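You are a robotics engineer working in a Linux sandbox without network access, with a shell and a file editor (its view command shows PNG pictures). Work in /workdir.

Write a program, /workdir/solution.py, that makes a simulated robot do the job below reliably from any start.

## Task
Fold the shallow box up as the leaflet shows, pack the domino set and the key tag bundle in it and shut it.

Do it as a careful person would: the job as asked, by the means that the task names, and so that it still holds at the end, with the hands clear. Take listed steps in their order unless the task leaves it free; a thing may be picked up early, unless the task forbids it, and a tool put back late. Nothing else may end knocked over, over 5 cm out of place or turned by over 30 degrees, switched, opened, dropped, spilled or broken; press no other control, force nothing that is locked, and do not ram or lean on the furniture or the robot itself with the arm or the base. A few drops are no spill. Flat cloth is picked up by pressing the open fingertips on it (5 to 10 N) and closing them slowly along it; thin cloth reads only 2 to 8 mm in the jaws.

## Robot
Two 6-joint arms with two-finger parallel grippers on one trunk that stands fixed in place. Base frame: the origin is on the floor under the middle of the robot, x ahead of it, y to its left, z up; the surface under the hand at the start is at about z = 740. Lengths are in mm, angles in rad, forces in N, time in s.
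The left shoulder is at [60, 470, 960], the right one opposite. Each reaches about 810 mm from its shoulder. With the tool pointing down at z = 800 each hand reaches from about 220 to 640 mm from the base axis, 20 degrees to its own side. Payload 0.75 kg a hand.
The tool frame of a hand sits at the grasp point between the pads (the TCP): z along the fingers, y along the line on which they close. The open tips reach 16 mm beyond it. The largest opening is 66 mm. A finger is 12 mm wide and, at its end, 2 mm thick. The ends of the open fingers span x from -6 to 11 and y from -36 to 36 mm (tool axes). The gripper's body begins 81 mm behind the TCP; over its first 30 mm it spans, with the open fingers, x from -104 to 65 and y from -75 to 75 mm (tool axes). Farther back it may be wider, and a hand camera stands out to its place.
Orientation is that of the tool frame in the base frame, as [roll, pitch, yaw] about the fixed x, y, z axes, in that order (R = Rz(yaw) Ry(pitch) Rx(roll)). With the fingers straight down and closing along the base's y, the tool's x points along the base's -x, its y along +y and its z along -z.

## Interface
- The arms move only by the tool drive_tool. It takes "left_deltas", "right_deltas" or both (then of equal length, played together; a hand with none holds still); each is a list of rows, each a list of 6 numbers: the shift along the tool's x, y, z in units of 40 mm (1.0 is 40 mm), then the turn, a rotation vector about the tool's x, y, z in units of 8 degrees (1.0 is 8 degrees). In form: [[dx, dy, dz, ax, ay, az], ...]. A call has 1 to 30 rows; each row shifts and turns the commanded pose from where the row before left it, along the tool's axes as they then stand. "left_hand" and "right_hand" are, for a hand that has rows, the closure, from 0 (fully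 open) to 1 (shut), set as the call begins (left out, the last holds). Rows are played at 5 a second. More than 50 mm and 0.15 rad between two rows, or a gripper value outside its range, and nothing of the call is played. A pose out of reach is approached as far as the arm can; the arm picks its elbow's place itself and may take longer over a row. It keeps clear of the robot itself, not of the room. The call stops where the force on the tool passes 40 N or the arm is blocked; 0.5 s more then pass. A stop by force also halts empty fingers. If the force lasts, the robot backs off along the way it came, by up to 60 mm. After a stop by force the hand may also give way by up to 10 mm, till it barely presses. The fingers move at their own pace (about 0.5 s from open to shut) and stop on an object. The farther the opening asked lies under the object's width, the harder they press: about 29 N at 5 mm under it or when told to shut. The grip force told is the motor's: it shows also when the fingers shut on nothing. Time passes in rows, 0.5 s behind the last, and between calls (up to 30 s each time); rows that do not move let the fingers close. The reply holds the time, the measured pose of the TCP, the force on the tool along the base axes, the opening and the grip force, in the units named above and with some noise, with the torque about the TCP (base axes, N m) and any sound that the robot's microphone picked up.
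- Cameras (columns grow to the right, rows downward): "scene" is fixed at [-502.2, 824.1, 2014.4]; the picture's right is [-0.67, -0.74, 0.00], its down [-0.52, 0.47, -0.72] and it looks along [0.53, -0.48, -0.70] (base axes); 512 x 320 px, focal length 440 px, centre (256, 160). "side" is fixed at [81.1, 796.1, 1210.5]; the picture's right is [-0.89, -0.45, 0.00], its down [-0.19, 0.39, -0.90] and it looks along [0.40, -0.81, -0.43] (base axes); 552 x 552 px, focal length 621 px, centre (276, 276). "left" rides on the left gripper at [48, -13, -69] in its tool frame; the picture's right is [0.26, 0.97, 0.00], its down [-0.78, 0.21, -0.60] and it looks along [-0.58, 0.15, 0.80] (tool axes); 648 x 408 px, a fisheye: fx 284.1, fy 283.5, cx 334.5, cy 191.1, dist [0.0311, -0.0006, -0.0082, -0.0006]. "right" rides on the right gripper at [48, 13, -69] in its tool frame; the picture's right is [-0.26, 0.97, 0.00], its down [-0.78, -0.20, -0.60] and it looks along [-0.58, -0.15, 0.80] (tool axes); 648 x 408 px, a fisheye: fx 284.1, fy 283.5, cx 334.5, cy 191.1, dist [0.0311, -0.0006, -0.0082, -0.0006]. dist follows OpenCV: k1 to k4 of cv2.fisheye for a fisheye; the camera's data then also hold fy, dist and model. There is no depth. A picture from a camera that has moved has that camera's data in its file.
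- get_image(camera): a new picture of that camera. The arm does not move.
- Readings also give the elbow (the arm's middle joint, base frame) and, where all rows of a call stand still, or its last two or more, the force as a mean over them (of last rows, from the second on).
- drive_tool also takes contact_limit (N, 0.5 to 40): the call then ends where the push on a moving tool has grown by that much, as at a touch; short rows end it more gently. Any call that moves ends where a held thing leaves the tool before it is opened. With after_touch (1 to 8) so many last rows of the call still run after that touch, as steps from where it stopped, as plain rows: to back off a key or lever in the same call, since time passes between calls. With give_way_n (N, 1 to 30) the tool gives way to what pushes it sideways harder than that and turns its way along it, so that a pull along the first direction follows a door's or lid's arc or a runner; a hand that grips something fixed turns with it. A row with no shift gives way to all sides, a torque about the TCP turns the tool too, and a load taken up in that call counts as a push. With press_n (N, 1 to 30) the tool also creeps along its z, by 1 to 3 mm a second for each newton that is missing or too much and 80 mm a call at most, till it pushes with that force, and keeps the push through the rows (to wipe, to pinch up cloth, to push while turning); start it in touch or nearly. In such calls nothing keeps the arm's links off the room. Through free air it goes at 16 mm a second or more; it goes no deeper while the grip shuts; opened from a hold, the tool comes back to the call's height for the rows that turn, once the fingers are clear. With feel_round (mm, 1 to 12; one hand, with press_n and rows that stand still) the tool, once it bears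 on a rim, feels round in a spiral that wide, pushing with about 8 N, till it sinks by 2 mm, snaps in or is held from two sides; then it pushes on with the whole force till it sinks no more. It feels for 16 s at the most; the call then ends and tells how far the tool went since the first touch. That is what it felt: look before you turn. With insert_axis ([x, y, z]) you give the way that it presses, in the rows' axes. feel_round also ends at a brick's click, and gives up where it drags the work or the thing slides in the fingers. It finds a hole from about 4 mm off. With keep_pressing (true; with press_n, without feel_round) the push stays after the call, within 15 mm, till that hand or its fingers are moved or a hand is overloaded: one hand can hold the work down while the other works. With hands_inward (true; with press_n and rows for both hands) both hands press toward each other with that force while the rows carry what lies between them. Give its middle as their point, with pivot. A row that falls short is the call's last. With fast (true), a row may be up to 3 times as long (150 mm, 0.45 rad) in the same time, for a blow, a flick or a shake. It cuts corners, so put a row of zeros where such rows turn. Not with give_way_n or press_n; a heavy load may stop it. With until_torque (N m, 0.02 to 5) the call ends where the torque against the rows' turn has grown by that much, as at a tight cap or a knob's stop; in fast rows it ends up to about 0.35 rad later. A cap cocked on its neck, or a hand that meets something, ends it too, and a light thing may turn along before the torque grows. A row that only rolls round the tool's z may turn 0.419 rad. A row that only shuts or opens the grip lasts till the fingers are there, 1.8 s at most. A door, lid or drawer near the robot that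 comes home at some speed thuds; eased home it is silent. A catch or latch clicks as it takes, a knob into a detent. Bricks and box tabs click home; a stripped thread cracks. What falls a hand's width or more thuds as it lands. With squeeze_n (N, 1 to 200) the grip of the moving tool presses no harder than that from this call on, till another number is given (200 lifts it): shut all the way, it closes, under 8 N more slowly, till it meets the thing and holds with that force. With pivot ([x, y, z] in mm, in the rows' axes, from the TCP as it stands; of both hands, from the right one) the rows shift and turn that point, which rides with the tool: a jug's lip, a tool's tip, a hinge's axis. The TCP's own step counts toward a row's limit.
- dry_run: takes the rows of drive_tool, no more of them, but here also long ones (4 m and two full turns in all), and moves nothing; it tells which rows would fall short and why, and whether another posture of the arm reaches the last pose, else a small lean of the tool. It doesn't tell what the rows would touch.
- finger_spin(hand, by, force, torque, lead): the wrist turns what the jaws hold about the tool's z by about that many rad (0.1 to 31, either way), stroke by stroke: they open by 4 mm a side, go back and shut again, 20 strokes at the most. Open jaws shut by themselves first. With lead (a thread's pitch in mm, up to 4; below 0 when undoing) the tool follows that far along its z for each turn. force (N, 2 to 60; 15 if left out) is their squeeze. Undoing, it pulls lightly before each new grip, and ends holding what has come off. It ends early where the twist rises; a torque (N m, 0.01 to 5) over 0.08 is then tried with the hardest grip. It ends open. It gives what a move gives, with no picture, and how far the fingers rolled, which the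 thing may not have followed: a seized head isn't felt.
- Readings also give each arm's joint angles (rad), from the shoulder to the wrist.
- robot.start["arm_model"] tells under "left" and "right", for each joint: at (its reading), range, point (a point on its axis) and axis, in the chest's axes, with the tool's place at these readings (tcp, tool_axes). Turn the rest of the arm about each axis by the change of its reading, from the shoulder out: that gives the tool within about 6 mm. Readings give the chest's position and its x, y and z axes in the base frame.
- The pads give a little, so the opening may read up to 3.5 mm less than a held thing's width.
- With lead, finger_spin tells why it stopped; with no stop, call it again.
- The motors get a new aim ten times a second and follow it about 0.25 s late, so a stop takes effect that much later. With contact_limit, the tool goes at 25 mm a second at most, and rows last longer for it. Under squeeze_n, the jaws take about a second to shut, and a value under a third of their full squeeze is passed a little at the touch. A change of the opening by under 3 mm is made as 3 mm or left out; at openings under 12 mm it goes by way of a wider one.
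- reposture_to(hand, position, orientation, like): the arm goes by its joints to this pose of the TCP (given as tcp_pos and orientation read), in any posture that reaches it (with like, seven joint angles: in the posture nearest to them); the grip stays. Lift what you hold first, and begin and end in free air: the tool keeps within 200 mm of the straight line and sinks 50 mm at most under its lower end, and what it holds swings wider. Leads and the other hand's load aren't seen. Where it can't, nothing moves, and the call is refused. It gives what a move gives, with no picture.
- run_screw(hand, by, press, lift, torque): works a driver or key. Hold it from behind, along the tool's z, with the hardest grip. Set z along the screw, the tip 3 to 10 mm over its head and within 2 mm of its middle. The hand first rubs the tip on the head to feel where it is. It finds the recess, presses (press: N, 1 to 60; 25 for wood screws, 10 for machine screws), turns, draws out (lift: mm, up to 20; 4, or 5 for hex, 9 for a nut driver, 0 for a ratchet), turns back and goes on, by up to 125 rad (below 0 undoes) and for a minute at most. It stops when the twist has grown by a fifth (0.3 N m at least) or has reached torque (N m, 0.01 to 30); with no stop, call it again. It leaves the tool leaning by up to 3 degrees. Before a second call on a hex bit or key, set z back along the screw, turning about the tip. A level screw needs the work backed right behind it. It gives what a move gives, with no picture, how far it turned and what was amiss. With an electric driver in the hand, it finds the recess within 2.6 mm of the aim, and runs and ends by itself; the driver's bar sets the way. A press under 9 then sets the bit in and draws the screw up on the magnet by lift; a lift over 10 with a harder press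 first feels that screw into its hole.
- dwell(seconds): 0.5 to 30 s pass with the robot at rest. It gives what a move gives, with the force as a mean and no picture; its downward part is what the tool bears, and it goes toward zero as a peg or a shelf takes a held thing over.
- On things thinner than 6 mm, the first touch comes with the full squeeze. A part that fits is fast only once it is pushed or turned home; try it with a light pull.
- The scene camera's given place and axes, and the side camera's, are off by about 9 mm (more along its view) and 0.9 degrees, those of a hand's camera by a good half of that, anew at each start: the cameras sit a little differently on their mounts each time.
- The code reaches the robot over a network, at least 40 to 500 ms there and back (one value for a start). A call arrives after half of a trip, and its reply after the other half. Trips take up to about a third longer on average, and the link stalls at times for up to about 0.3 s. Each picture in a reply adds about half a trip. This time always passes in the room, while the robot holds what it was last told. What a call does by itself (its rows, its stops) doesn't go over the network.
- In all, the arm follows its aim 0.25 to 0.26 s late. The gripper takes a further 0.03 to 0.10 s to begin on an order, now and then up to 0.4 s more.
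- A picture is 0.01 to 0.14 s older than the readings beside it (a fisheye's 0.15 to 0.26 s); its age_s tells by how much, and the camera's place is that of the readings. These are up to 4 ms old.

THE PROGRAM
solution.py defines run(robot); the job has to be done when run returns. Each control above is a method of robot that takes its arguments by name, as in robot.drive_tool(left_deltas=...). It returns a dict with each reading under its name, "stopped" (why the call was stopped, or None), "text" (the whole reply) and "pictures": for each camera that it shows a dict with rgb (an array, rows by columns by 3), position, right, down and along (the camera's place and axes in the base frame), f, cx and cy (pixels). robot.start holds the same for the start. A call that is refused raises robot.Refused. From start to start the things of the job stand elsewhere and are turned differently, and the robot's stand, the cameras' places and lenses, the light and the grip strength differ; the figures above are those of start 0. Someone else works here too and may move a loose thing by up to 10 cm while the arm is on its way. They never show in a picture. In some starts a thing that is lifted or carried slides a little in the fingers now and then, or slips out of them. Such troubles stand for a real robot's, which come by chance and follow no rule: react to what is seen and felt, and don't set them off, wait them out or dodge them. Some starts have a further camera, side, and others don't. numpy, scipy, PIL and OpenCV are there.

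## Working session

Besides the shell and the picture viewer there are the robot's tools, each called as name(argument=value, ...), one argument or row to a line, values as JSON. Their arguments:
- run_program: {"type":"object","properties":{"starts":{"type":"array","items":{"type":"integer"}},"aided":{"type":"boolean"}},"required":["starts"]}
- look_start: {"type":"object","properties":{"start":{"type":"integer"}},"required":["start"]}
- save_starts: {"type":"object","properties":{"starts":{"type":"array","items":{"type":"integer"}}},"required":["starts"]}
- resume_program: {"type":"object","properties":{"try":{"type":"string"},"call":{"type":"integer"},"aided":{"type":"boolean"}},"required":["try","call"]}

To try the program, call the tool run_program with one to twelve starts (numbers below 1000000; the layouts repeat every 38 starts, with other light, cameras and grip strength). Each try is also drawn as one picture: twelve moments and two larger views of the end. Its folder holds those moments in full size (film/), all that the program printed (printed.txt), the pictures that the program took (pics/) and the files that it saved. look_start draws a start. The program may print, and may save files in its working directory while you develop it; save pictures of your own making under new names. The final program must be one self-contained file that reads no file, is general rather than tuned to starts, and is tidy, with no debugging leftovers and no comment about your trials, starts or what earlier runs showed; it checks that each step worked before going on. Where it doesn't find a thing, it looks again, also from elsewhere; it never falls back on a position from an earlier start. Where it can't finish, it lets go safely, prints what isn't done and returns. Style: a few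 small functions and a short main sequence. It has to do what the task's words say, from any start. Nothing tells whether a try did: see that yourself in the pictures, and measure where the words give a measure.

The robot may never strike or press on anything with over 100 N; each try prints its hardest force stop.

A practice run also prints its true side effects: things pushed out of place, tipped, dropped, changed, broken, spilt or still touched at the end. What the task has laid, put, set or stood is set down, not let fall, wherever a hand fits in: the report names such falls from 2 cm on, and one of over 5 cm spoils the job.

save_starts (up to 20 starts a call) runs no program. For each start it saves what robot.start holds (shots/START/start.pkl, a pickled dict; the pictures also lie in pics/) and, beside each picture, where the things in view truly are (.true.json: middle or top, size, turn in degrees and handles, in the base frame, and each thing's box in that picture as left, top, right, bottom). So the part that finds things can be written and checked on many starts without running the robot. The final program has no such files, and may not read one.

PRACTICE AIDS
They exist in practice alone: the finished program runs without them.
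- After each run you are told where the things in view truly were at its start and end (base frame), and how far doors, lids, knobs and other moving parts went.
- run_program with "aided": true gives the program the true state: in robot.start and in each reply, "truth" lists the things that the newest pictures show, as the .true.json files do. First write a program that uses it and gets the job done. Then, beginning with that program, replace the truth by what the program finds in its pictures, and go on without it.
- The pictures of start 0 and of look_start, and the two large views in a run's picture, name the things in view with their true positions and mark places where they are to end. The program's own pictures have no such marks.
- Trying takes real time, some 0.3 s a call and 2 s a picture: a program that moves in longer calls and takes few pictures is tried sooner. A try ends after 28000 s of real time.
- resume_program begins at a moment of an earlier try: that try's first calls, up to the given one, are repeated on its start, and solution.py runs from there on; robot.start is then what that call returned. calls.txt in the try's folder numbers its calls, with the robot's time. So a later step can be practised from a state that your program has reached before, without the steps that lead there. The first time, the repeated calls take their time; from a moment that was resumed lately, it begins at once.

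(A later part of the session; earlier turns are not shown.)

```bash
cd /workdir && ls dev tools runs | head -150
```

```text
dev:
cam.py
e1.py
e10.py
e11.py
e12.py
e13.py
e14.py
e15.py
e16.py
e17.py
e18.py
e19.py
e2.py
e20.py
e21.py
e22.py
e23.py
e24.py
e3.py
e4.py
e5.py
e6.py
e7.py
e8.py
e9.py
kin.py
lib0.py
lib1.py
lib2.py
ops1.py

runs:
003_start0
004_start0
005_start0
006_start0
006_start3
007_start0
008_start0
009_start0
010_start0
011_start0
012_start0
013_start0
014_start0
015_start0
016_start0
017_start0
018_start0
019_start0
020_start0
021_start0
022_start0
023_start0
024_start0
025_start0
025_start18
025_start25
026_start0
027_start0
028_start0
029_start0
030_start0
031_start0
032_start0
033_start0
034_start0
035_start0
036_start0
037_start0
038_start0

tools:
calib1.py
calib2.py
calib3.py
calib4.py
fitbody.py
geom.py
ls_starts.py
plot.py
sheet.py
templ.py
templ2.py
tips.py
topview.py
```

```bash
cd /workdir && cat dev/kin.py dev/lib2.py dev/ops1.py dev/e23.py
```

```text
import numpy as np
from scipy.spatial.transform import Rotation as Rot
SIDE={'left':1,'right':-1}
UPPER,FORE,HAND,BEND=305.9,300.,199.8,0.1974
QLO=np.array([-3.05,-1.81,0.035,-3.05,-1.83,-3.05]); QHI=np.array([3.05,1.22,3.1,3.05,2.19,3.05])
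def rot(i,a):
    c,s=np.cos(a),np.sin(a); R=np.eye(3); j,k=(i+1)%3,(i+2)%3
    R[j,j]=R[k,k]=c; R[k,j]=s; R[j,k]=-s; return R
TOOL=np.array([[0,0,1.],[0,1,0],[-1,0,0]])
def fk(h,q):
    s=SIDE[h]; o=np.array([60.,470*s,960]); R=rot(2,-s*q[0]); ax=[np.array([0,0,-s*1.]),R[:,1],R[:,1]]
    e=o+R@rot(1,q[1]+BEND)@[0,0,UPPER]; R=R@rot(1,q[1]+q[2]-np.pi/2); w=e+R[:,0]*FORE
    ax.append(-s*R[:,0]); R=R@rot(0,-s*q[3]); ax.append(R[:,1]); R=R@rot(1,q[4]); ax.append(-s*R[:,0]); R=R@rot(0,-s*q[5])
    return w+R[:,0]*HAND,R@TOOL,np.array([o,o,e,w,w,w]),np.array(ax)
def jac(h,q,p=None):
    t,R,o,ax=fk(h,q); return np.r_[np.cross(ax,(t if p is None else p)-o).T,ax.T]
def ik(h,p,R,near=None):
    s=SIDE[h]; w=p-R[:,2]*HAND-[60,470*s,960]; d=np.linalg.norm(w)
    if d>UPPER+FORE-1: return None
    q0=-s*np.arctan2(w[1],w[0]); up=np.pi/2-np.arctan2(w[2],np.hypot(w[0],w[1]))-np.arccos((UPPER**2+d*d-FORE**2)/(2*UPPER*d))
    q1=up-BEND; q2=np.pi-np.arccos((UPPER**2+FORE**2-d*d)/(2*UPPER*FORE))+BEND
    M=(rot(2,-s*q0)@rot(1,q1+q2-np.pi/2)).T@R@TOOL.T
    b=np.arccos(np.clip(M[0,0],-1,1)); a=-s*np.arctan2(M[1,0],-M[2,0]); c=-s*np.arctan2(M[0,1],M[0,2])
    wr=lambda x:(x+np.pi)%(2*np.pi)-np.pi
    Q=np.array([[q0,q1,q2,a,b,c],[q0,q1,q2,wr(a+np.pi),-b,wr(c+np.pi)]])
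    return Q[0] if near is None else Q[np.abs(Q-near).sum(1).argmin()]
def joints(r,h): return np.delete(r[h+'_joint angles'],2)
import numpy as np, pickle, os, time
from scipy.spatial import cKDTree
rad=np.radians
A=lambda *v:np.array(v,float)
def rv(v): return Rot.from_rotvec(v).as_matrix()
def lg(R): return Rot.from_matrix(R).as_rotvec()
def Rz(a): return rv([0,0,rad(a)])
DOWN=np.diag([-1.,1,-1]); U,V,Z=np.eye(3)
def ori(az=0,tilt=0,yaw=0):
    a=rad(az); return rv(rad(tilt)*np.array([np.sin(a),-np.cos(a),0]))@Rz(yaw)@DOWN
KP=np.array([46,300,280,25,200,15]); FRIC=np.array([2.6,12.8,6.5,3.5,3.8,2])/1000
def sag(h,q):
    t,R,o,ax=fk(h,q); lev=lambda j,p:np.cross(p-o[j],[0,0,-1])@ax[j]
    g=lambda j:(0.75*lev(j,o[3]+R[:,2]*90)+(j<3)*0.7*lev(j,(o[2]+o[3])/2)+(j<2)*0.8*lev(j,(o[1]+o[2])/2))*0.0098
    return np.array([0,-.0032*g(1),-.0022*g(2),0,0,0])
class W:
    def __init__(s,p,R=None,at=None,F=(0,0,0)): s.p=np.array(p,float); s.R=R; s.at=at; s.F=np.array(F,float)
TIP=A(2.5,0,16)
def tip(y): return A(2.5,y,16)
_n=np.linspace(0,1,9); _G=np.array([(a,b,c) for a in _n for b in _n for c in _n if (a in(0,1))+(b in(0,1))+(c in(0,1))>=1])
def _box(*r): r=np.array(r,float); return r[:,0]+_G*(r[:,1]-r[:,0])
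_R=np.linspace(0,1,17)
def hull(h,w):
    f=_G[:,2:]; P={}
    fin=_box((-6,11),(0,2),(16,16))*f+(1-f)*_box((-22,23),(0,33),(-64,-64)); fin=np.r_[fin,_box((-20,20),(0,33),(-83,-64))[::3]]+[0,w/2,0]
    return dict(fin=np.r_[fin,fin*[1,-1,1]],rail=np.r_[_box((-20,16),(-75,0),(-100,-81)),_box((-20,16),(0,75),(-100,-81))],d405=_box((-107,-30),(-21,21),(-123,-95)),fish=_box((25,63),A(-10,10)-13*SIDE[h],(-90,-62)),motor=_box((-25,30),(-28,28),(-215,-100)))
def body(h,q,w):
    t,R,o,_=fk(h,q); P={k:t+v@R.T for k,v in hull(h,w).items()}
    P['arm']=np.concatenate([np.linspace(o[2],o[3],25)+d*25 for d in np.r_[np.eye(3),-np.eye(3)]]); return P
class Bot:
    def __init__(s,robot):
        s.r=robot; s.last=robot and robot.start; s.log=[]; s.n=0; s.cmd={}; s.des={}; s.sg={}; s.F={}; s.at={}; s.q={}; s.v={}; s.w={'left':66,'right':66}
        s.dq={'left':rad([.2,.2,-.2,-1.1,.4,-2.6]),'right':rad([0,-.1,0,.7,-.8,-2.7])}; s.O=A(0,0,740); s.B=np.eye(3); s.tag=''; s.fail=0
    KEEP=('cmd','des','sg','F','at','q','v','w','O','B')
    def place(s,x,y,yaw): s.O=A(x,y,740); s.B=Rz(yaw)
    def meas(s,h): return fk(h,joints(s.last,h)+s.dq[h])[:2] if s.r else s.des[h]
    def here(s,h,at=None):
        p,R=s.meas(h); return (p+R@(s.at[h] if at is None else at)-s.O)@s.B
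    def want(s,h):
        p,R=s.des[h]; return (p+R@s.at[h]-s.O)@s.B
    def force(s,h): return np.array(s.last[h+'_force'])@s.B if s.r else A(0,0,0)
    def torque(s,h): return np.array(s.last[h+'_ft_torque'])@s.B if s.r else A(0,0,0)
    def width(s,h): return s.last[h+'_width'] if s.r else s.w[h]
    def jump(s,h,w):
        at=TIP if w.at is None else np.array(w.at); R=s.B@w.R; p=s.O+s.B@w.p-R@at; q=ik(h,p,R); assert q is not None,(s.tag,h,p)
        qm=q-s.dq[h]; pc,Rc=fk(h,qm+sag(h,q))[:2]; assert (qm>QLO).all() and (qm<QHI).all(),(s.tag,h,qm)
        if s.r: s.last=s.r.reposture_to(hand=h,position=pc.tolist(),orientation=Rot.from_matrix(Rc).as_euler('xyz').tolist(),like=np.insert(qm,2,0).tolist())
        s.cmd[h]=(pc,Rc); s.des[h]=(p,R); s.sg[h]=np.zeros(6); s.F[h]=np.zeros(3); s.at[h]=at; s.q[h]=s.v[h]=q; s.rec()
    def check(s,Q):
        n=max(len(v) for v in Q.values()); worst={}
        def note(k,d,lim,x=''):
            if d<lim and d<worst.get(k,(1e9,))[0]: worst[k]=(round(float(d),2 if abs(d)<1 else 0),x)
        for i in sorted({*range(0,n,2),n-1}):
            q={h:Q[h][i] if h in Q else s.q[h] for h in s.q}; P={h:body(h,q[h],s.w[h]) for h in q}
            for h in Q:
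                note(h[0]+' reach',606-np.linalg.norm(np.subtract(*fk(h,q[h])[2][[3,0]])),10); note(h[0]+' joint',min((q[h]-QLO).min(),(QHI-q[h]).min()),.15,q[h].round(1)); note(h[0]+' wrist',abs(q[h][4]),.2)
                for k,X in P[h].items():
                    note(h[0]+' plate',np.maximum(X[:,0]-182,X[:,2]-834).min(),10,k); note(h[0]+' leaflet',(615+.4*(X[:,2]-740)-X[:,0]).min(),0,k)
                    if k!='fin': note(h[0]+' table',X[:,2].min()-743,8,k)
            if len(P)==2 and np.linalg.norm(P['left']['rail'][0]-P['right']['rail'][0])<420:
                for k,X in P['left'].items():
                    T=cKDTree(X)
                    for k2,Y in P['right'].items(): note('hands',T.query(Y,distance_upper_bound=30)[0].min(),15,k+'-'+k2)
        if worst: print('!',s.tag,worst)
    def go(s,left=None,right=None,step=30,turn=6,hold=0,grip={},**kw):
        w={h:(list(v) if isinstance(v,list) else [v]) for h,v in(('left',left),('right',right)) if v is not None}
        m=max(len(v) for v in w.values()); n=np.ones(m,int); seg={}
        for h,v in w.items():
            v+=[v[-1]]*(m-len(v)); (p,R),F,at=s.des[h],s.F[h],s.at[h]; seg[h]=[]
            for i,x in enumerate(v):
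                R1=R if x.R is None else s.B@x.R; at=at if x.at is None else np.array(x.at); a=p+R@at; t=lg(R.T@R1); b=s.O+s.B@x.p
                n[i]=max(n[i],np.ceil(np.linalg.norm(b-a)/step),np.ceil(np.degrees(np.linalg.norm(t))/turn))
                seg[h].append((a,b,R,t,at,F,s.B@x.F)); p,R,F=b-R1@at,R1,s.B@x.F
            s.at[h]=at
        rows={}; Q={}
        for h in w:
            rows[h]=[s.cmd[h]]; q,sg=s.q[h],s.sg[h]; Q[h]=[]
            for (a,b,R0,t,at,F0,F1),k in zip(seg[h],n):
                for f in np.arange(1,k+1)/k:
                    R=R0@rv(t*f); x=a+(b-a)*f; p=x-R@at; F=F0+(F1-F0)*f; q1=ik(h,p,R,q)
                    assert q1 is not None and (q1>QLO).all() and (q1<QHI).all() and abs(q1-q).max()<.6,(s.tag,h,x.round(),R[:,2].round(2),q.round(2),q1)
                    q=q1; v=q+jac(h,q,x)[:3].T@F/1000/KP; sg=np.clip(sg+(v-s.v.get(h,v))/.002,-1,1); s.v[h]=v; Q[h].append(q)
                    rows[h].append(fk(h,v-s.dq[h]+sag(h,q)+sg*FRIC)[:2])
            s.cmd[h]=rows[h][-1]; s.q[h]=q; s.sg[h]=sg; s.des[h]=(p,R); s.F[h]=F
        s.w.update({h:max(g,0) for h,g in grip.items()})
        if not s.r: return s.check(Q)
        D={h:[(R0.T@(p1-p0),lg(R0.T@R1)) for (p0,R0),(p1,R1) in zip(r,r[1:])] for h,r in rows.items()}
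        K=np.max([[np.ceil(max(np.linalg.norm(d)/48,np.linalg.norm(t)/.145,.01)) for d,t in r] for r in D.values()],0).astype(int)
        rows={h:[np.r_[rv(-t*j/k)@d/40/k,np.degrees(t)/8/k].tolist() for (d,t),k in zip(r,K) for j in range(k)]+[[0.]*6]*hold for h,r in D.items()}
        for i in range(0,K.sum()+hold,30):
            a={h+'_deltas':r[i:i+30] for h,r in rows.items()}
            a.update({h+'_hand':1-g/66 for h,g in grip.items()})
            s.last=s.r.drive_tool(**a,**kw)
            assert 'out of reach' not in s.last['text'],s.last['text'][-400:]
            if s.last['stopped']:
                print('STOP',s.n,s.tag,s.last['stopped'][:90]); s.rec(); raise SystemExit
            s.rec()
    def rec(s,**k):
        s.n+=1
        if s.r: s.log.append(dict(n=s.n,**{a:getattr(s,a).copy() for a in s.KEEP},r={k:v for k,v in s.last.items() if k not in('pictures','arm_model')},**k))
    def resume(s,run,n=None):
        L=pickle.load(open(f'/workdir/runs/{run}/log.pkl','rb')); n=n or len(L); l=L[n-1]; s.last=l['r']
        for a in s.KEEP: setattr(s,a,l[a])
        s.log=[{}]*n; s.n=n
    def pic(s,cam,tag=''):
        r=s.r.get_image(camera=cam); s.rec(pic=r['pictures'][cam],cam=cam,tag=tag,truth=r.get('truth')); return r
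    def save(s):
        if s.r: pickle.dump(s.log,open('log.pkl','wb'))
    def look(s,tag,cam='side',hs=(),sync=False):
        if not s.r: return {}
        r=s.pic(cam,tag); I=lambda v:str(np.round(v).astype(int).tolist()).replace(' ','')
        ab=lambda n:''.join(w[0] for w in n.split()[2:]).upper() if n!='shallow box lid' else 'lid'
        o={ab(t['name']):round(t['now']) for t in r['truth'] if 'now' in t}; b=[t for t in r['truth'] if t['name']=='shallow box']
        print(s.n,tag,*[f"{h[0]}{I(s.here(h))} e{I(s.here(h)-s.want(h))} F{I(s.force(h))} w{s.width(h):.0f}" for h in hs],*[f'{k}{v}' for k,v in sorted(o.items()) if abs(v)>1],f"box{I(b[0]['centre'])} {b[0]['yaw']:.0f} {b[0]['tilt']}" if b else '')
        if sync and b: s.place(*b[0]['centre'][:2],b[0]['yaw'])
        return o
np.set_printoptions(suppress=True,formatter={'float':lambda v:f'{v:g}'})
def hold(b,h,u,v,az,tilt=35,f=21,yaw=None):
    b.tag='hold'; R=ori(az,tilt,az if yaw is None else yaw); p=A(u,v,3); at=A(2.5-6*np.clip(R[2,0]*5,-1,1),0,16)
    b.go(**{h:[W(p+[0,0,75],R,at),W(p+[0,0,8])]},grip={h:0},turn=8,squeeze_n=200); b.go(**{h:[W(p),W(p,F=[0,0,-f])]},step=4,hold=1)
def unhold(b,h,up=70):
    p=b.want(h); b.go(**{h:[W(p),W(p+[0,0,up])]})
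class Flap:
    def __init__(s,H,o,L,yaw):
        s.H=A(*H,1.5); s.o=np.array(o,float); s.L=L; s.a=np.cross(o,Z); s.R0=ori(0,0,yaw); s.sg=np.sign(s.R0[:,1]@o)
    def R(s,f): return rv(s.a*rad(f))@s.R0
    def d(s,t): return np.cos(rad(t))*s.o+np.sin(rad(t))*Z
    def pt(s,r,t,n=0): return s.H+r*s.d(t)+n*s.d(t-90)
def prise(b,h,f,top=44,look=None):
    b.tag='prise'; w0=min(66,f.L+16); w=f.L-1; at=lambda w:tip(-f.sg*(w/2+1)); P=A(0,0,-19); p=f.pt(-8,0,-1.5); t=-5.4*58/w0
    b.go(**{h:[W(p+[0,0,70],f.R(t),at(w0)),W(p+[0,0,9])]},grip={h:w0},turn=8,squeeze_n=200); b.go(**{h:[W(p+2*Z),W(p+2*Z,F=P)]},step=4,hold=1); C=[]
    for i in range(12 if b.r else 0):
        cop=-1000*b.torque(h)@f.a/b.force(h)[2]; C.append(round(cop))
        if cop>5: break
        t+=.45; b.go(**{h:W(p+2*Z*max(0,1-i/4),f.R(t),F=P)})
    d0=b.here(h,at(w0))[2]-b.here(h,tip(f.sg*(w0/2+1)))[2]; p=f.pt(-2,0,-1.5)
    b.go(**{h:W(p,f.R(t),at(w),P)},grip={h:f.L-3.5},squeeze_n=22,hold=4); w=b.width(h); q=b.here(h,at(w)); d1=q[2]-b.here(h,tip(f.sg*(w/2+1)))[2]
    if b.r: print(C,round(t,1),round(d0,1),round(d1,1),'w-L',round(w-f.L,1),b.last[h+'_grip_force'],(q-p).round(1),b.force(h).round())
    p[:2]=q[:2]; b.go(**{h:W(p,f.R(top),at(w),P)},grip={h:f.L-9},squeeze_n=10,turn=2.5)
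    if b.r: print('   w-L',round(b.width(h)-f.L,1),b.last[h+'_grip_force'])
    b.go(**{h:[W(p,at=at(w0),F=P*.6),W(p,f.R(5),F=P*.6),W(p),W(p+[0,0,70])]},grip={h:w0},squeeze_n=200,turn=7)
def sweep(b,h,f,t0,t1,yaw,push=12,tilt=8,look=None,over=0):
    b.tag='sweep'; R0=ori(0,0,yaw); at=A(8 if R0[:,0]@f.o<0 else -5,0,16)
    def at_angle(t):
        R=rv(f.a*rad(-tilt*np.clip((150-t)/60,0,1)))@R0; face=rv(f.a*rad(10))@R[:,2]
        tau=22+t; extra=-push*np.clip((t-t1+22)/22,0,1)*Z; d=np.interp(t,[0,30,110,140],[8,11,9,3-over])
        if t<100-tilt: return W(f.pt(f.L,t,1.5)+d*face,R,at,tau/f.L*f.d(t+90)-3*np.cos(rad(t))*f.d(t))
        return W(f.pt(f.L-d,t,1.5),R,at,tau/(f.L-d)*f.d(t+90)+extra)
    x=at_angle(t0); p=x.p; p[2]=max(p[2],6); s=p+8*f.o
    b.go(**{h:[W(s+[0,0,65],x.R,at),W(s+[0,0,12])]},grip={h:0},turn=8)
    b.go(**{h:[W(s),W(p)]+[at_angle(t) for t in np.linspace(t0+6,t1,int((t1-t0)/6))]},step=8,hold=1)
    if look: b.look(f'swept',look,[h])
    x=at_angle(t1); b.go(**{h:W(x.p,F=x.F)},hold=8)
    if look: b.look(f'held',look,[h])
    b.go(**{h:[W(f.pt(f.L-6,t,1.5),F=(t-90)/20*f.d(t+90)) for t in np.linspace(t1-10,95,5)]+[W(f.pt(f.L-6,76,3)),W(f.pt(f.L+45,84,8))]})
def ear(b,h,s,e,yaw,top=150,look=None,side=90,r=36,lean=0,t0=-18):
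    b.tag=f'ear{s}{e}'; R0=ori(-90*e,lean,yaw)
    def P(t,sd,hh=21,r=r):
        S=rv(V*s*rad(90-sd)); T=Rz(s*e*t); return W(A(s*76.5,e*78.2,1.5)+S@(T@A(0,e*r,0)+[0,0,hh]),S@T@R0,TIP)
    b.go(**{h:[P(t0,side,75),P(t0,side)]},grip={h:58},turn=8,squeeze_n=200)
    b.go(**{h:P(t0,side)},grip={h:0},hold=2)
    T=[t0,top]
    for a,c in zip(T,T[1:]):
        b.go(**{h:[P(t,88) for t in np.linspace(a,c,int((c-a)/8)+2)]},turn=8,hold=1)
        if look: b.look(f'twist {c}',look,[h])
    b.go(**{h:[P(t,88) for t in np.linspace(top,84,9)]},turn=8); b.go(**{h:[P(84,88),P(84,88),P(84,88,80)]},grip={h:22})
def seat(b,h,f,R,w,N=5,look=None):
    b.tag='seat'; at=tip(f.sg*w/2); e=f.pt(f.L,0,1.5); n=-N*f.o
    b.go(**{h:[W(e+7*f.o+[0,0,70],R,at),W(e+7*f.o+[0,0,6])]},grip={h:w},turn=8,squeeze_n=200)
    b.go(**{h:[W(e+7*f.o,F=-2*Z),W(e+7*f.o-Z,F=-3*Z)]},step=3,hold=1); e[2]=np.clip(b.here(h)[2],-2,3)
    if look: b.look('touch',look,[h])
    b.go(**{h:[W(e+3*f.o,F=-Z),W(e,F=n/2),W(e,F=n)]+[W(e+z*Z,F=n) for z in (.4,.8,1.2,1.6,2,2.4,2.8,2.8,1)]+[W(e,F=n-4*Z),W(e,F=n-7*Z)]},hold=1)
    if look: b.look('seated',look,[h])
    return e
def roll_pt(psi,r=35,wall=90):
    d=lambda t:A(0,-np.cos(rad(t)),np.sin(rad(t)))
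    return A(0,-81.6,1.5)+49.9*d(wall)+6.9*d(wall+psi/2)+r*d(wall+psi)+1.5*d(wall+psi-90),d(wall+psi+90)
def roll(b,h,look=None):
    f=Flap((0,-138.4),-V,47.1,0); L=lambda t:look and b.look(t,look,[h])
    def P(wall,psi,r,tilt,F=3,w=0):
        p,n=roll_pt(psi,r,wall); return W(p-2*n,f.R(tilt),tip(-f.sg*w/2),F*n)
    def E(t):
        psi=np.interp(t,[0,30,90],[15,35,42]); p,n=roll_pt(psi,47.1,t); tilt=np.interp(t,[0,50,90],[-30,-25,0]); d=np.interp(t,[0,30,90],[6,12,16]); k=np.clip((t+psi-tilt-117)/10,0,1)
        edge=p+d*f.R(tilt+27)[:,2]+2*f.R(tilt)[:,1]*f.sg; deep=roll_pt(psi,47.1-d,t)[0]-2*n
        return W(edge+k*(deep-edge),f.R(tilt),TIP,(.5+t/60)*f.d(t+90)-2*np.cos(rad(t))*f.d(t))
    b.tag='wall'; p=E(0).p; b.go(**{h:[W(p+[0,-8,70],f.R(-30),TIP),W(p+[0,-8,10])]},grip={h:0},turn=8); b.go(**{h:[W(p-8*V),E(0)]},step=5); L('under')
    for t0 in (0,30,60):
        b.go(**{h:[E(t) for t in np.arange(t0+3,t0+31,3)]},hold=1); L(f'wall {t0+30}')
    b.go(**{h:[P(90,t,31,0,4) for t in range(50,91,10)]},hold=1); L('psi 90')
    b.go(**{h:[P(90,90,32,0,4,46)]},grip={h:46},step=10,hold=1); L('open')
    for psi,w in ((118,40),(140,32),(158,24)):
        b.go(**{h:[P(90,psi,33,0,4,w)]},grip={h:w},step=6,hold=1); L(f'psi {psi}')
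    b.go(**{h:W([0,-78,17],None,TIP)},grip={h:0},step=6,hold=2); L('pinch')
    if b.r: print([l for l in b.last['text'].split('\n') if 'sound' in l or 'click' in l])
    b.go(**{h:W([0,-78,6],None,TIP)},grip={h:20},step=6); b.go(**{h:W([0,-78,6])},grip={h:0},hold=3); L('pinch2')
    if b.r: print([l for l in b.last['text'].split('\n') if 'sound' in l or 'click' in l])
def run(robot):
    b=Bot(robot); b.resume('035_start0',64)
    try:
        hold(b,'left',0,64,-90,40,yaw=0)
        for s in (1,-1):
            sweep(b,'right',Flap((76.5*s,-58),s*U,49.8,90),18,163,0,look='side'); b.look('rest',sync=True)
        ear(b,'right',1,-1,90); ear(b,'right',-1,-1,-90); b.look('rest',sync=True)
        roll(b,'right','side')
        b.go(right=[W([0,-78,6]),W([0,-78,6]),W([0,-78,100])],grip={'right':30}); b.look('rest',sync=True)
    finally: b.save()
if __name__=='__main__': run(None)
```

View /workdir/start0/pics/000_side.png

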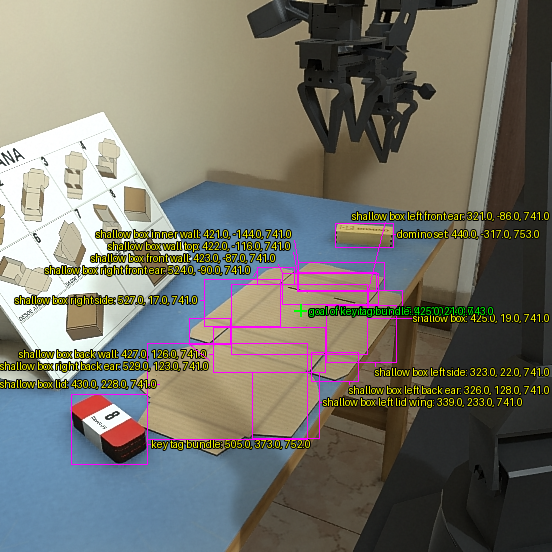

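```bash
cd /workdir && ls runs/038_start0 runs/038_start0/pics runs/038_start0/film v | head -80; cat runs/038_start0/printed.txt; cat tools/sheet.py; cat dev/e22.py dev/e24.py
```

```text
runs/038_start0:
calls.txt
film
film.png
log.pkl
pics
printed.txt
solution.py

runs/038_start0/film:
00_114s.png
01_122s.png
02_122s.png
03_131s.png
04_140s.png
05_152s.png
06_152s.png
07_162s.png
08_173s.png
09_185s.png
10_185s.png
11_192s.png

runs/038_start0/pics:
083_side.json
083_side.png
089_side.json
089_side.png
092_side.json
092_side.png
096_side.json
096_side.png
098_side.json
098_side.png
103_side.json
103_side.png
110_side.json
110_side.png
114_side.json
114_side.png
117_side.json
117_side.png
119_side.json
119_side.png
122_side.json
122_side.png
124_side.json
124_side.png
126_side.json
126_side.png
128_side.json
128_side.png

v:
a.png
b.png
cal.pkl
cal3.pkl
cal4.pkl
left0.png
left20.png
scene0.png
69 swept r[47,-60,24] e[7,-2,9] F[1,-2,23] w40 IW15 LLW20 LS18 RBE-24 RFE-24 RS146 box[400,-74,741] -3 0
71 rest IW15 LLW20 LS18 RBE-10 RFE-10 RLW18 RS76 box[400,-74,741] -3 0
74 swept r[-39,-57,23] e[1,1,8] F[-7,-7,26] w41 IW15 LBE-40 LFE-40 LLW20 LS151 RBE-10 RFE-10 RS76 box[400,-73,741] -2 0
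76 rest IW15 LBE-30 LFE-30 LLW20 LS78 RBE-10 RLW18 RS76 box[400,-73,741] -2 0
80 twist 150 r[59,-46,27] e[0,1,3] F[0,0,0] w2 IW15 LBE-30 LFE-30 LLW20 LS78 RBE-10 RFE148 RS88 box[400,-73,741] -2 0
86 twist 150 r[-56,-50,24] e[3,-3,1] F[-2,-4,6] w2 IW15 LBE-30 LFE146 LLW20 LS87 RBE-10 RFE78 RS76 box[400,-73,741] -2 0
89 rest IW15 LBE-30 LFE78 LLW20 LS79 RBE-10 RFE78 RS76 box[400,-73,741] -2 0
92 under r[3,-184,4] e[3,-14,-3] F[-5,-10,4] w0 IW13 LBE-30 LFE78 LLW20 LS79 RBE-10 RFE78 RS76 box[401,-72,741] -2 0
94 wall 45 r[-1,-128,73] e[-1,4,4] F[1,-2,-1] w0 FW32 IW44 LBE-30 LFE78 LLW20 LS79 RBE-10 RFE78 RS76 WT14 box[402,-71,741] -1 0
96 wall 90 r[-5,-62,86] e[-5,5,2] F[-3,-3,2] w0 FW86 IW36 LBE-30 LFE88 LLW20 LS77 RBE-10 RFE88 RS73 WT9 box[402,-71,741] -1 0
98 psi 90 r[-6,-41,65] e[-6,4,5] F[-8,-4,12] w0 FW93 IW64 LBE-30 LFE104 LLW20 LS77 RBE-10 RFE102 RS76 WT13 box[402,-71,741] -1 0
100 open r[1,-42,64] e[1,2,4] F[2,4,4] w46 FW83 IW79 LBE-30 LFE88 LLW20 LS78 RBE-10 RFE89 RS77 WT12 box[403,-71,741] -1 0
102 psi 118 r[1,-42,60] e[1,3,18] F[-9,-2,26] w41 FW84 IW86 LBE-30 LFE92 LLW20 LS78 RBE-10 RFE92 RS78 WT9 box[403,-71,741] -1 0
STOP 102 under stopped in row 4 (right hand): the force on the tool passed its limit at 48 N (the reading
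import sys,pickle,glob,numpy as np
from PIL import Image, ImageDraw
def sheet(run,sel=None,nc=3,w=520,out='v/a.png',crop=None,cams=None):
    d=sorted(glob.glob(f'runs/{run}*'))[-1]; L=pickle.load(open(d+'/log.pkl','rb'))
    P=[l for l in L if 'pic' in l and (sel is None or l['n'] in sel) and (cams is None or l['cam'] in cams)]
    h=w*408//648; im=Image.new('RGB',(w*nc,h*-(-len(P)//nc)))
    for i,l in enumerate(P):
        a=Image.fromarray(l['pic']['rgb'])
        if l['cam'] in('left','right'): a=a.rotate(180)
        elif l['cam']=='side': a=a.crop(crop or (90,170,490,422))
        a=a.resize((w,h),Image.LANCZOS); ImageDraw.Draw(a).text((3,3),f"{l['n']} {l['tag']}",fill='yellow',font_size=14); im.paste(a,(w*(i%nc),h*(i//nc)))
    im.save(out)
if __name__=='__main__': sheet(sys.argv[1],**eval('dict('+' '.join(sys.argv[2:])+')'))
def drag(b,h,x,y,yaw,grab=(0,0),R=None):
    b.tag='drag'; g=A(*grab,0); R=ori(-90*SIDE[h],30,-90*SIDE[h]) if R is None else R
    b.go(**{h:[W(g+[0,0,70],R,TIP),W(g+[0,0,10])]},grip={h:66},turn=8); b.go(**{h:[W(g+[0,0,3]),W(g+[0,0,3],F=[0,0,-10])]},step=4)
    b.place(x,y,yaw); b.go(**{h:W(g+[0,0,3],R,F=[0,0,-10])},step=10,turn=2,hold=1); b.go(**{h:[W(g+[0,0,3]),W(g+[0,0,70])]})
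def run(robot):
    b=Bot(robot); b.place(425,19,-1.3)
    try:
        b.jump('left',W([0,180,150],ori(0,0,-90))); b.jump('right',W([0,-100,120],ori(90,30,90)))
        drag(b,'right',400,-85,0,(0,-40)); b.look('dragged',sync=True)
        for h,f in (('right',Flap((76.5,-58),U,49.8,90)),('right',Flap((-76.5,-58),-U,49.8,90)),('right',Flap((0,-138.4),-V,47.1,0)),('left',Flap((72,222),U,41.3,-90)),('left',Flap((-72,222),-U,41.3,-90)),('left',Flap((0,284.6),V,40.4,0))):
            prise(b,h,f); b.look('rest',sync=True)
    finally: b.save()
if __name__=='__main__': run(None)
def run(robot):
    b=Bot(robot); b.resume('036_start0',80)
    try:
        h='right'; f=Flap((-76.5,-40),-U,49.8,90); R=f.R(0); at=tip(f.sg*20)
        b.go(right=[W(f.pt(44,65,3)+[0,0,50],R,at),W(f.pt(44,65,3))])
        b.go(right=[W(f.pt(43,t,1.5),F=(t-70)/14*f.d(t+90)) for t in range(72,141,6)]); b.look('140','side',[h])
        for t,F in ((144,10),(148,15),(152,20),(156,24),(160,27)):
            b.go(right=W(f.pt(43,t,1.5),F=F*f.d(t+90+15)),hold=2); b.look(f'{t}','side',[h])
            if robot and np.linalg.norm(b.force(h))>31: break
        b.go(right=[W(f.pt(43,t,1.5),F=(t-70)/14*f.d(t+90)) for t in range(150,90,-6)]+[W(f.pt(43,70,5)),W(f.pt(100,80,5))]); b.look('rest')
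    finally: b.save()
if __name__=='__main__': run(None)
```

```bash
cd /workdir && sed -i "s/18,163,0,look='side')/18,163,0,tilt=0 if s>0 else 8,look='side')/" dev/e23.py && cat dev/kin.py dev/lib2.py dev/ops1.py dev/e23.py > solution.py && python solution.py
```

```text
! sweep {'r joint': (0.14, array([0.6, 1.1, 0.7, 0, 1.3, 0.6]))}
! sweep {'r joint': (0.13, array([0.6, 1.1, 0.7, 0, 1.3, 0.6]))}
! sweep {'r plate': (5.0, 'fish')}
! sweep {'r plate': (4.0, 'fish')}
```

resume_program(
  try="035_start0",
  call=64,
  aided=true,
)

```text
start 0: the program ran to its end; ended at 201 s after 43 calls; force stops 1, the hardest at 47 N; side effects: flat box is still touched; flat box inner is still touched; picture: runs/039_start0/film.png
truly, at the start (base frame, mm): shallow box middle [425.0, 19.0, 741.0], turned -1.0 degrees; domino set middle [440.0, -317.0, 753.0], turned -164.0 degrees; shallow box inside top [425.0, 21.0, 743.0], turned -1.0 degrees; key tag bundle middle [505.0, 373.0, 752.0], turned 163.0 degrees; shallow box left front ear middle [321.0, -86.0, 741.0], turned to -0.0 degrees (shut 90.0, open 0.0); shallow box front wall middle [423.0, -87.0, 741.0], turned to -0.0 degrees (shut 90.0, open 0.0); shallow box wall top middle [422.0, -116.0, 741.0], turned to -0.0 degrees (shut 90.0, open 0.0); shallow box inner wall middle [421.0, -144.0, 741.0], turned to 0.0 degrees (shut 90.0, open 0.0); shallow box left side middle [323.0, 22.0, 741.0], turned to -0.0 degrees (shut 90.0, open 0.0); shallow box right front ear middle [524.0, -90.0, 741.0], turned to -0.0 degrees (shut 90.0, open 0.0); shallow box left back ear middle [326.0, 128.0, 741.0], turned to 0.0 degrees (shut 90.0, open 0.0); shallow box right side middle [527.0,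 17.0, 741.0], turned to -0.0 degrees (shut 90.0, open 0.0); shallow box back wall middle [427.0, 126.0, 741.0], turned to -0.0 degrees (shut 90.0, open 0.0); shallow box left lid wing middle [339.0, 233.0, 741.0], turned to 0.0 degrees (shut 90.0, open 0.0); shallow box lid middle [430.0, 228.0, 741.0], turned to 0.0 degrees (shut 90.0, open 0.0); shallow box right back ear middle [529.0, 123.0, 741.0], turned to 0.0 degrees (shut 90.0, open 0.0)
truly, at the end (base frame, mm): shallow box middle [399.0, -72.0, 741.0], turned -2.0 degrees; domino set middle [440.0, -317.0, 753.0], turned -164.0 degrees; shallow box inside top [400.0, -71.0, 743.0], turned -2.0 degrees; key tag bundle middle [505.0, 373.0, 752.0], turned 163.0 degrees; shallow box inner wall middle [397.0, -150.0, 792.0], turned to 105.5 degrees (shut 90.0, open 0.0); shallow box back wall middle [403.0, 34.0, 742.0], turned to 0.0 degrees (shut 90.0, open 0.0); shallow box wall top middle [396.0, -175.0, 791.0], turned to 13.5 degrees (shut 90.0, open 0.0); shallow box front wall middle [396.0, -164.0, 765.0], turned to 66.3 degrees (shut 90.0, open 0.0); shallow box right front ear middle [444.0, -153.0, 767.0], turned to 88.2 degrees (shut 90.0, open 0.0); shallow box left front ear middle [349.0, -150.0, 766.0], turned to 88.3 degrees (shut 90.0, open 0.0); shallow box right back ear middle [498.0, 24.0, 766.0], turned to -40.2 degrees (shut 90.0, open 0.0); shallow box left back ear middle [308.0, 31.0, 766.0], turned to -41.2 degrees (shut 90.0, open 0.0); shallow box right side middle [476.0, -75.0, 767.0], turned to 89.9 degrees (shut 90.0, open 0.0); shallow box left side middle [323.0, -69.0, 767.0], turned to 90.0 degrees (shut 90.0, open 0.0); shallow box lid middle [407.0, 136.0, 742.0],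 turned to -0.0 degrees (shut 90.0, open 0.0); shallow box right lid wing middle [498.0, 136.0, 747.0], turned to 17.9 degrees (shut 90.0, open 0.0)
truly, parts that move: shallow box left front ear turns from 90 (shut) to 0 (open) degrees: -0 at the start, -78.9 to 146.5 on the way, 88.3 at the end; shallow box front wall turns from 90 (shut) to 0 (open) degrees: -0 at the start, -0 to 90.6 on the way, 66.3 at the end; shallow box wall top turns from 90 (shut) to 0 (open) degrees: -0 at the start, -0 to 15.5 on the way, 13.5 at the end; shallow box inner wall turns from 90 (shut) to 0 (open) degrees: 0 at the start, 0 to 105.5 on the way, 105.5 at the end; shallow box left side turns from 90 (shut) to 0 (open) degrees: -0 at the start, -0 to 161.3 on the way, 90 at the end; shallow box right front ear turns from 90 (shut) to 0 (open) degrees: -0 at the start, -78 to 147.2 on the way, 88.2 at the end; shallow box left back ear turns from 90 (shut) to 0 (open) degrees: 0 at the start, -78.9 to 0 on the way, -41.2 at the end; shallow box right side turns from 90 (shut) to 0 (open) degrees: -0 at the start, -0 to 160.9 on the way, 89.9 at the end
69 swept r[39,-55,27] e[7,3,10] F[0,-2,25] w0 IW15 LS18 RBE-38 RFE-38 RLW18 RS150 box[400,-74,741] -3 0
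71 held r[34,-54,18] e[2,4,2] F[5,4,17] w0 IW15 LS18 RBE-78 RFE-78 RLW18 RS161 box[400,-74,741] -3 0
73 rest IW15 LLW20 LS18 RBE-40 RFE-40 RLW18 RS89 box[400,-74,741] -3 0
76 swept r[-33,-60,23] e[-1,-2,6] F[-7,-7,26] w0 IW15 LBE-61 LFE-61 LS157 RBE-40 RFE-40 RLW18 RS89 box[400,-73,741] -2 0
78 held r[-30,-60,17] e[2,-2,0] F[-6,-5,21] w0 IW15 LBE-79 LFE-79 LS161 RBE-40 RFE-40 RLW18 RS89 box[400,-73,741] -2 0
80 rest IW15 LBE-41 LFE-41 LLW20 LS90 RBE-40 RLW18 RS89 box[400,-73,741] -2 0
91 rest IW15 LBE-41 LFE78 LS87 RBE-40 RFE78 RLW18 RS88 box[399,-73,741] -2 0
94 under r[-1,-184,6] e[-1,2,0] F[-3,-4,1] w0 IW14 LBE-41 LFE77 LS87 RBE-40 RFE78 RLW18 RS88 box[399,-73,741] -2 0
96 wall 30 r[-1,-150,61] e[-1,2,1] F[0,-3,-2] w0 FW21 IW37 LBE-41 LFE77 LS87 RBE-40 RFE78 RLW18 RS88 WT12 box[399,-73,741] -2 0
98 wall 60 r[0,-105,84] e[0,1,1] F[-2,-3,2] w0 FW55 IW38 LBE-41 LFE82 LS82 RBE-40 RFE82 RLW18 RS82 WT12 box[399,-72,741] -2 0
100 wall 90 r[-2,-58,86] e[-2,3,3] F[-1,-5,1] w0 FW91 IW32 LBE-41 LFE91 LS82 RBE-40 RFE91 RLW18 RS82 WT10 box[399,-72,741] -2 0
102 psi 90 r[-2,-45,60] e[-2,0,0] F[-3,-2,4] w0 FW90 IW74 LBE-41 LFE90 LS82 RBE-40 RFE90 RLW18 RS82 WT16 box[399,-72,741] -2 0
104 open r[0,-47,61] e[0,-2,1] F[1,1,4] w47 FW61 IW76 LBE-41 LFE84 LS82 RBE-40 RFE84 RLW18 RS82 WT12 box[399,-72,741] -2 0
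106 psi 118 r[1,-50,56] e[1,-5,13] F[-12,-8,28] w41 FW62 IW96 LBE-41 LFE85 LS83 RBE-40 RFE84 RLW18 RS83 WT14 box[399,-72,741] -2 0
STOP 106 wall stopped in row 3 (right hand): the force on the tool passed its limit at 47 N (the reading
```

```bash
cd /workdir && python tools/sheet.py 039 'sel=[98,100,102,104,106],w=520,nc=3,crop=(190,170,440,328)'
```

```text
(no output)
```

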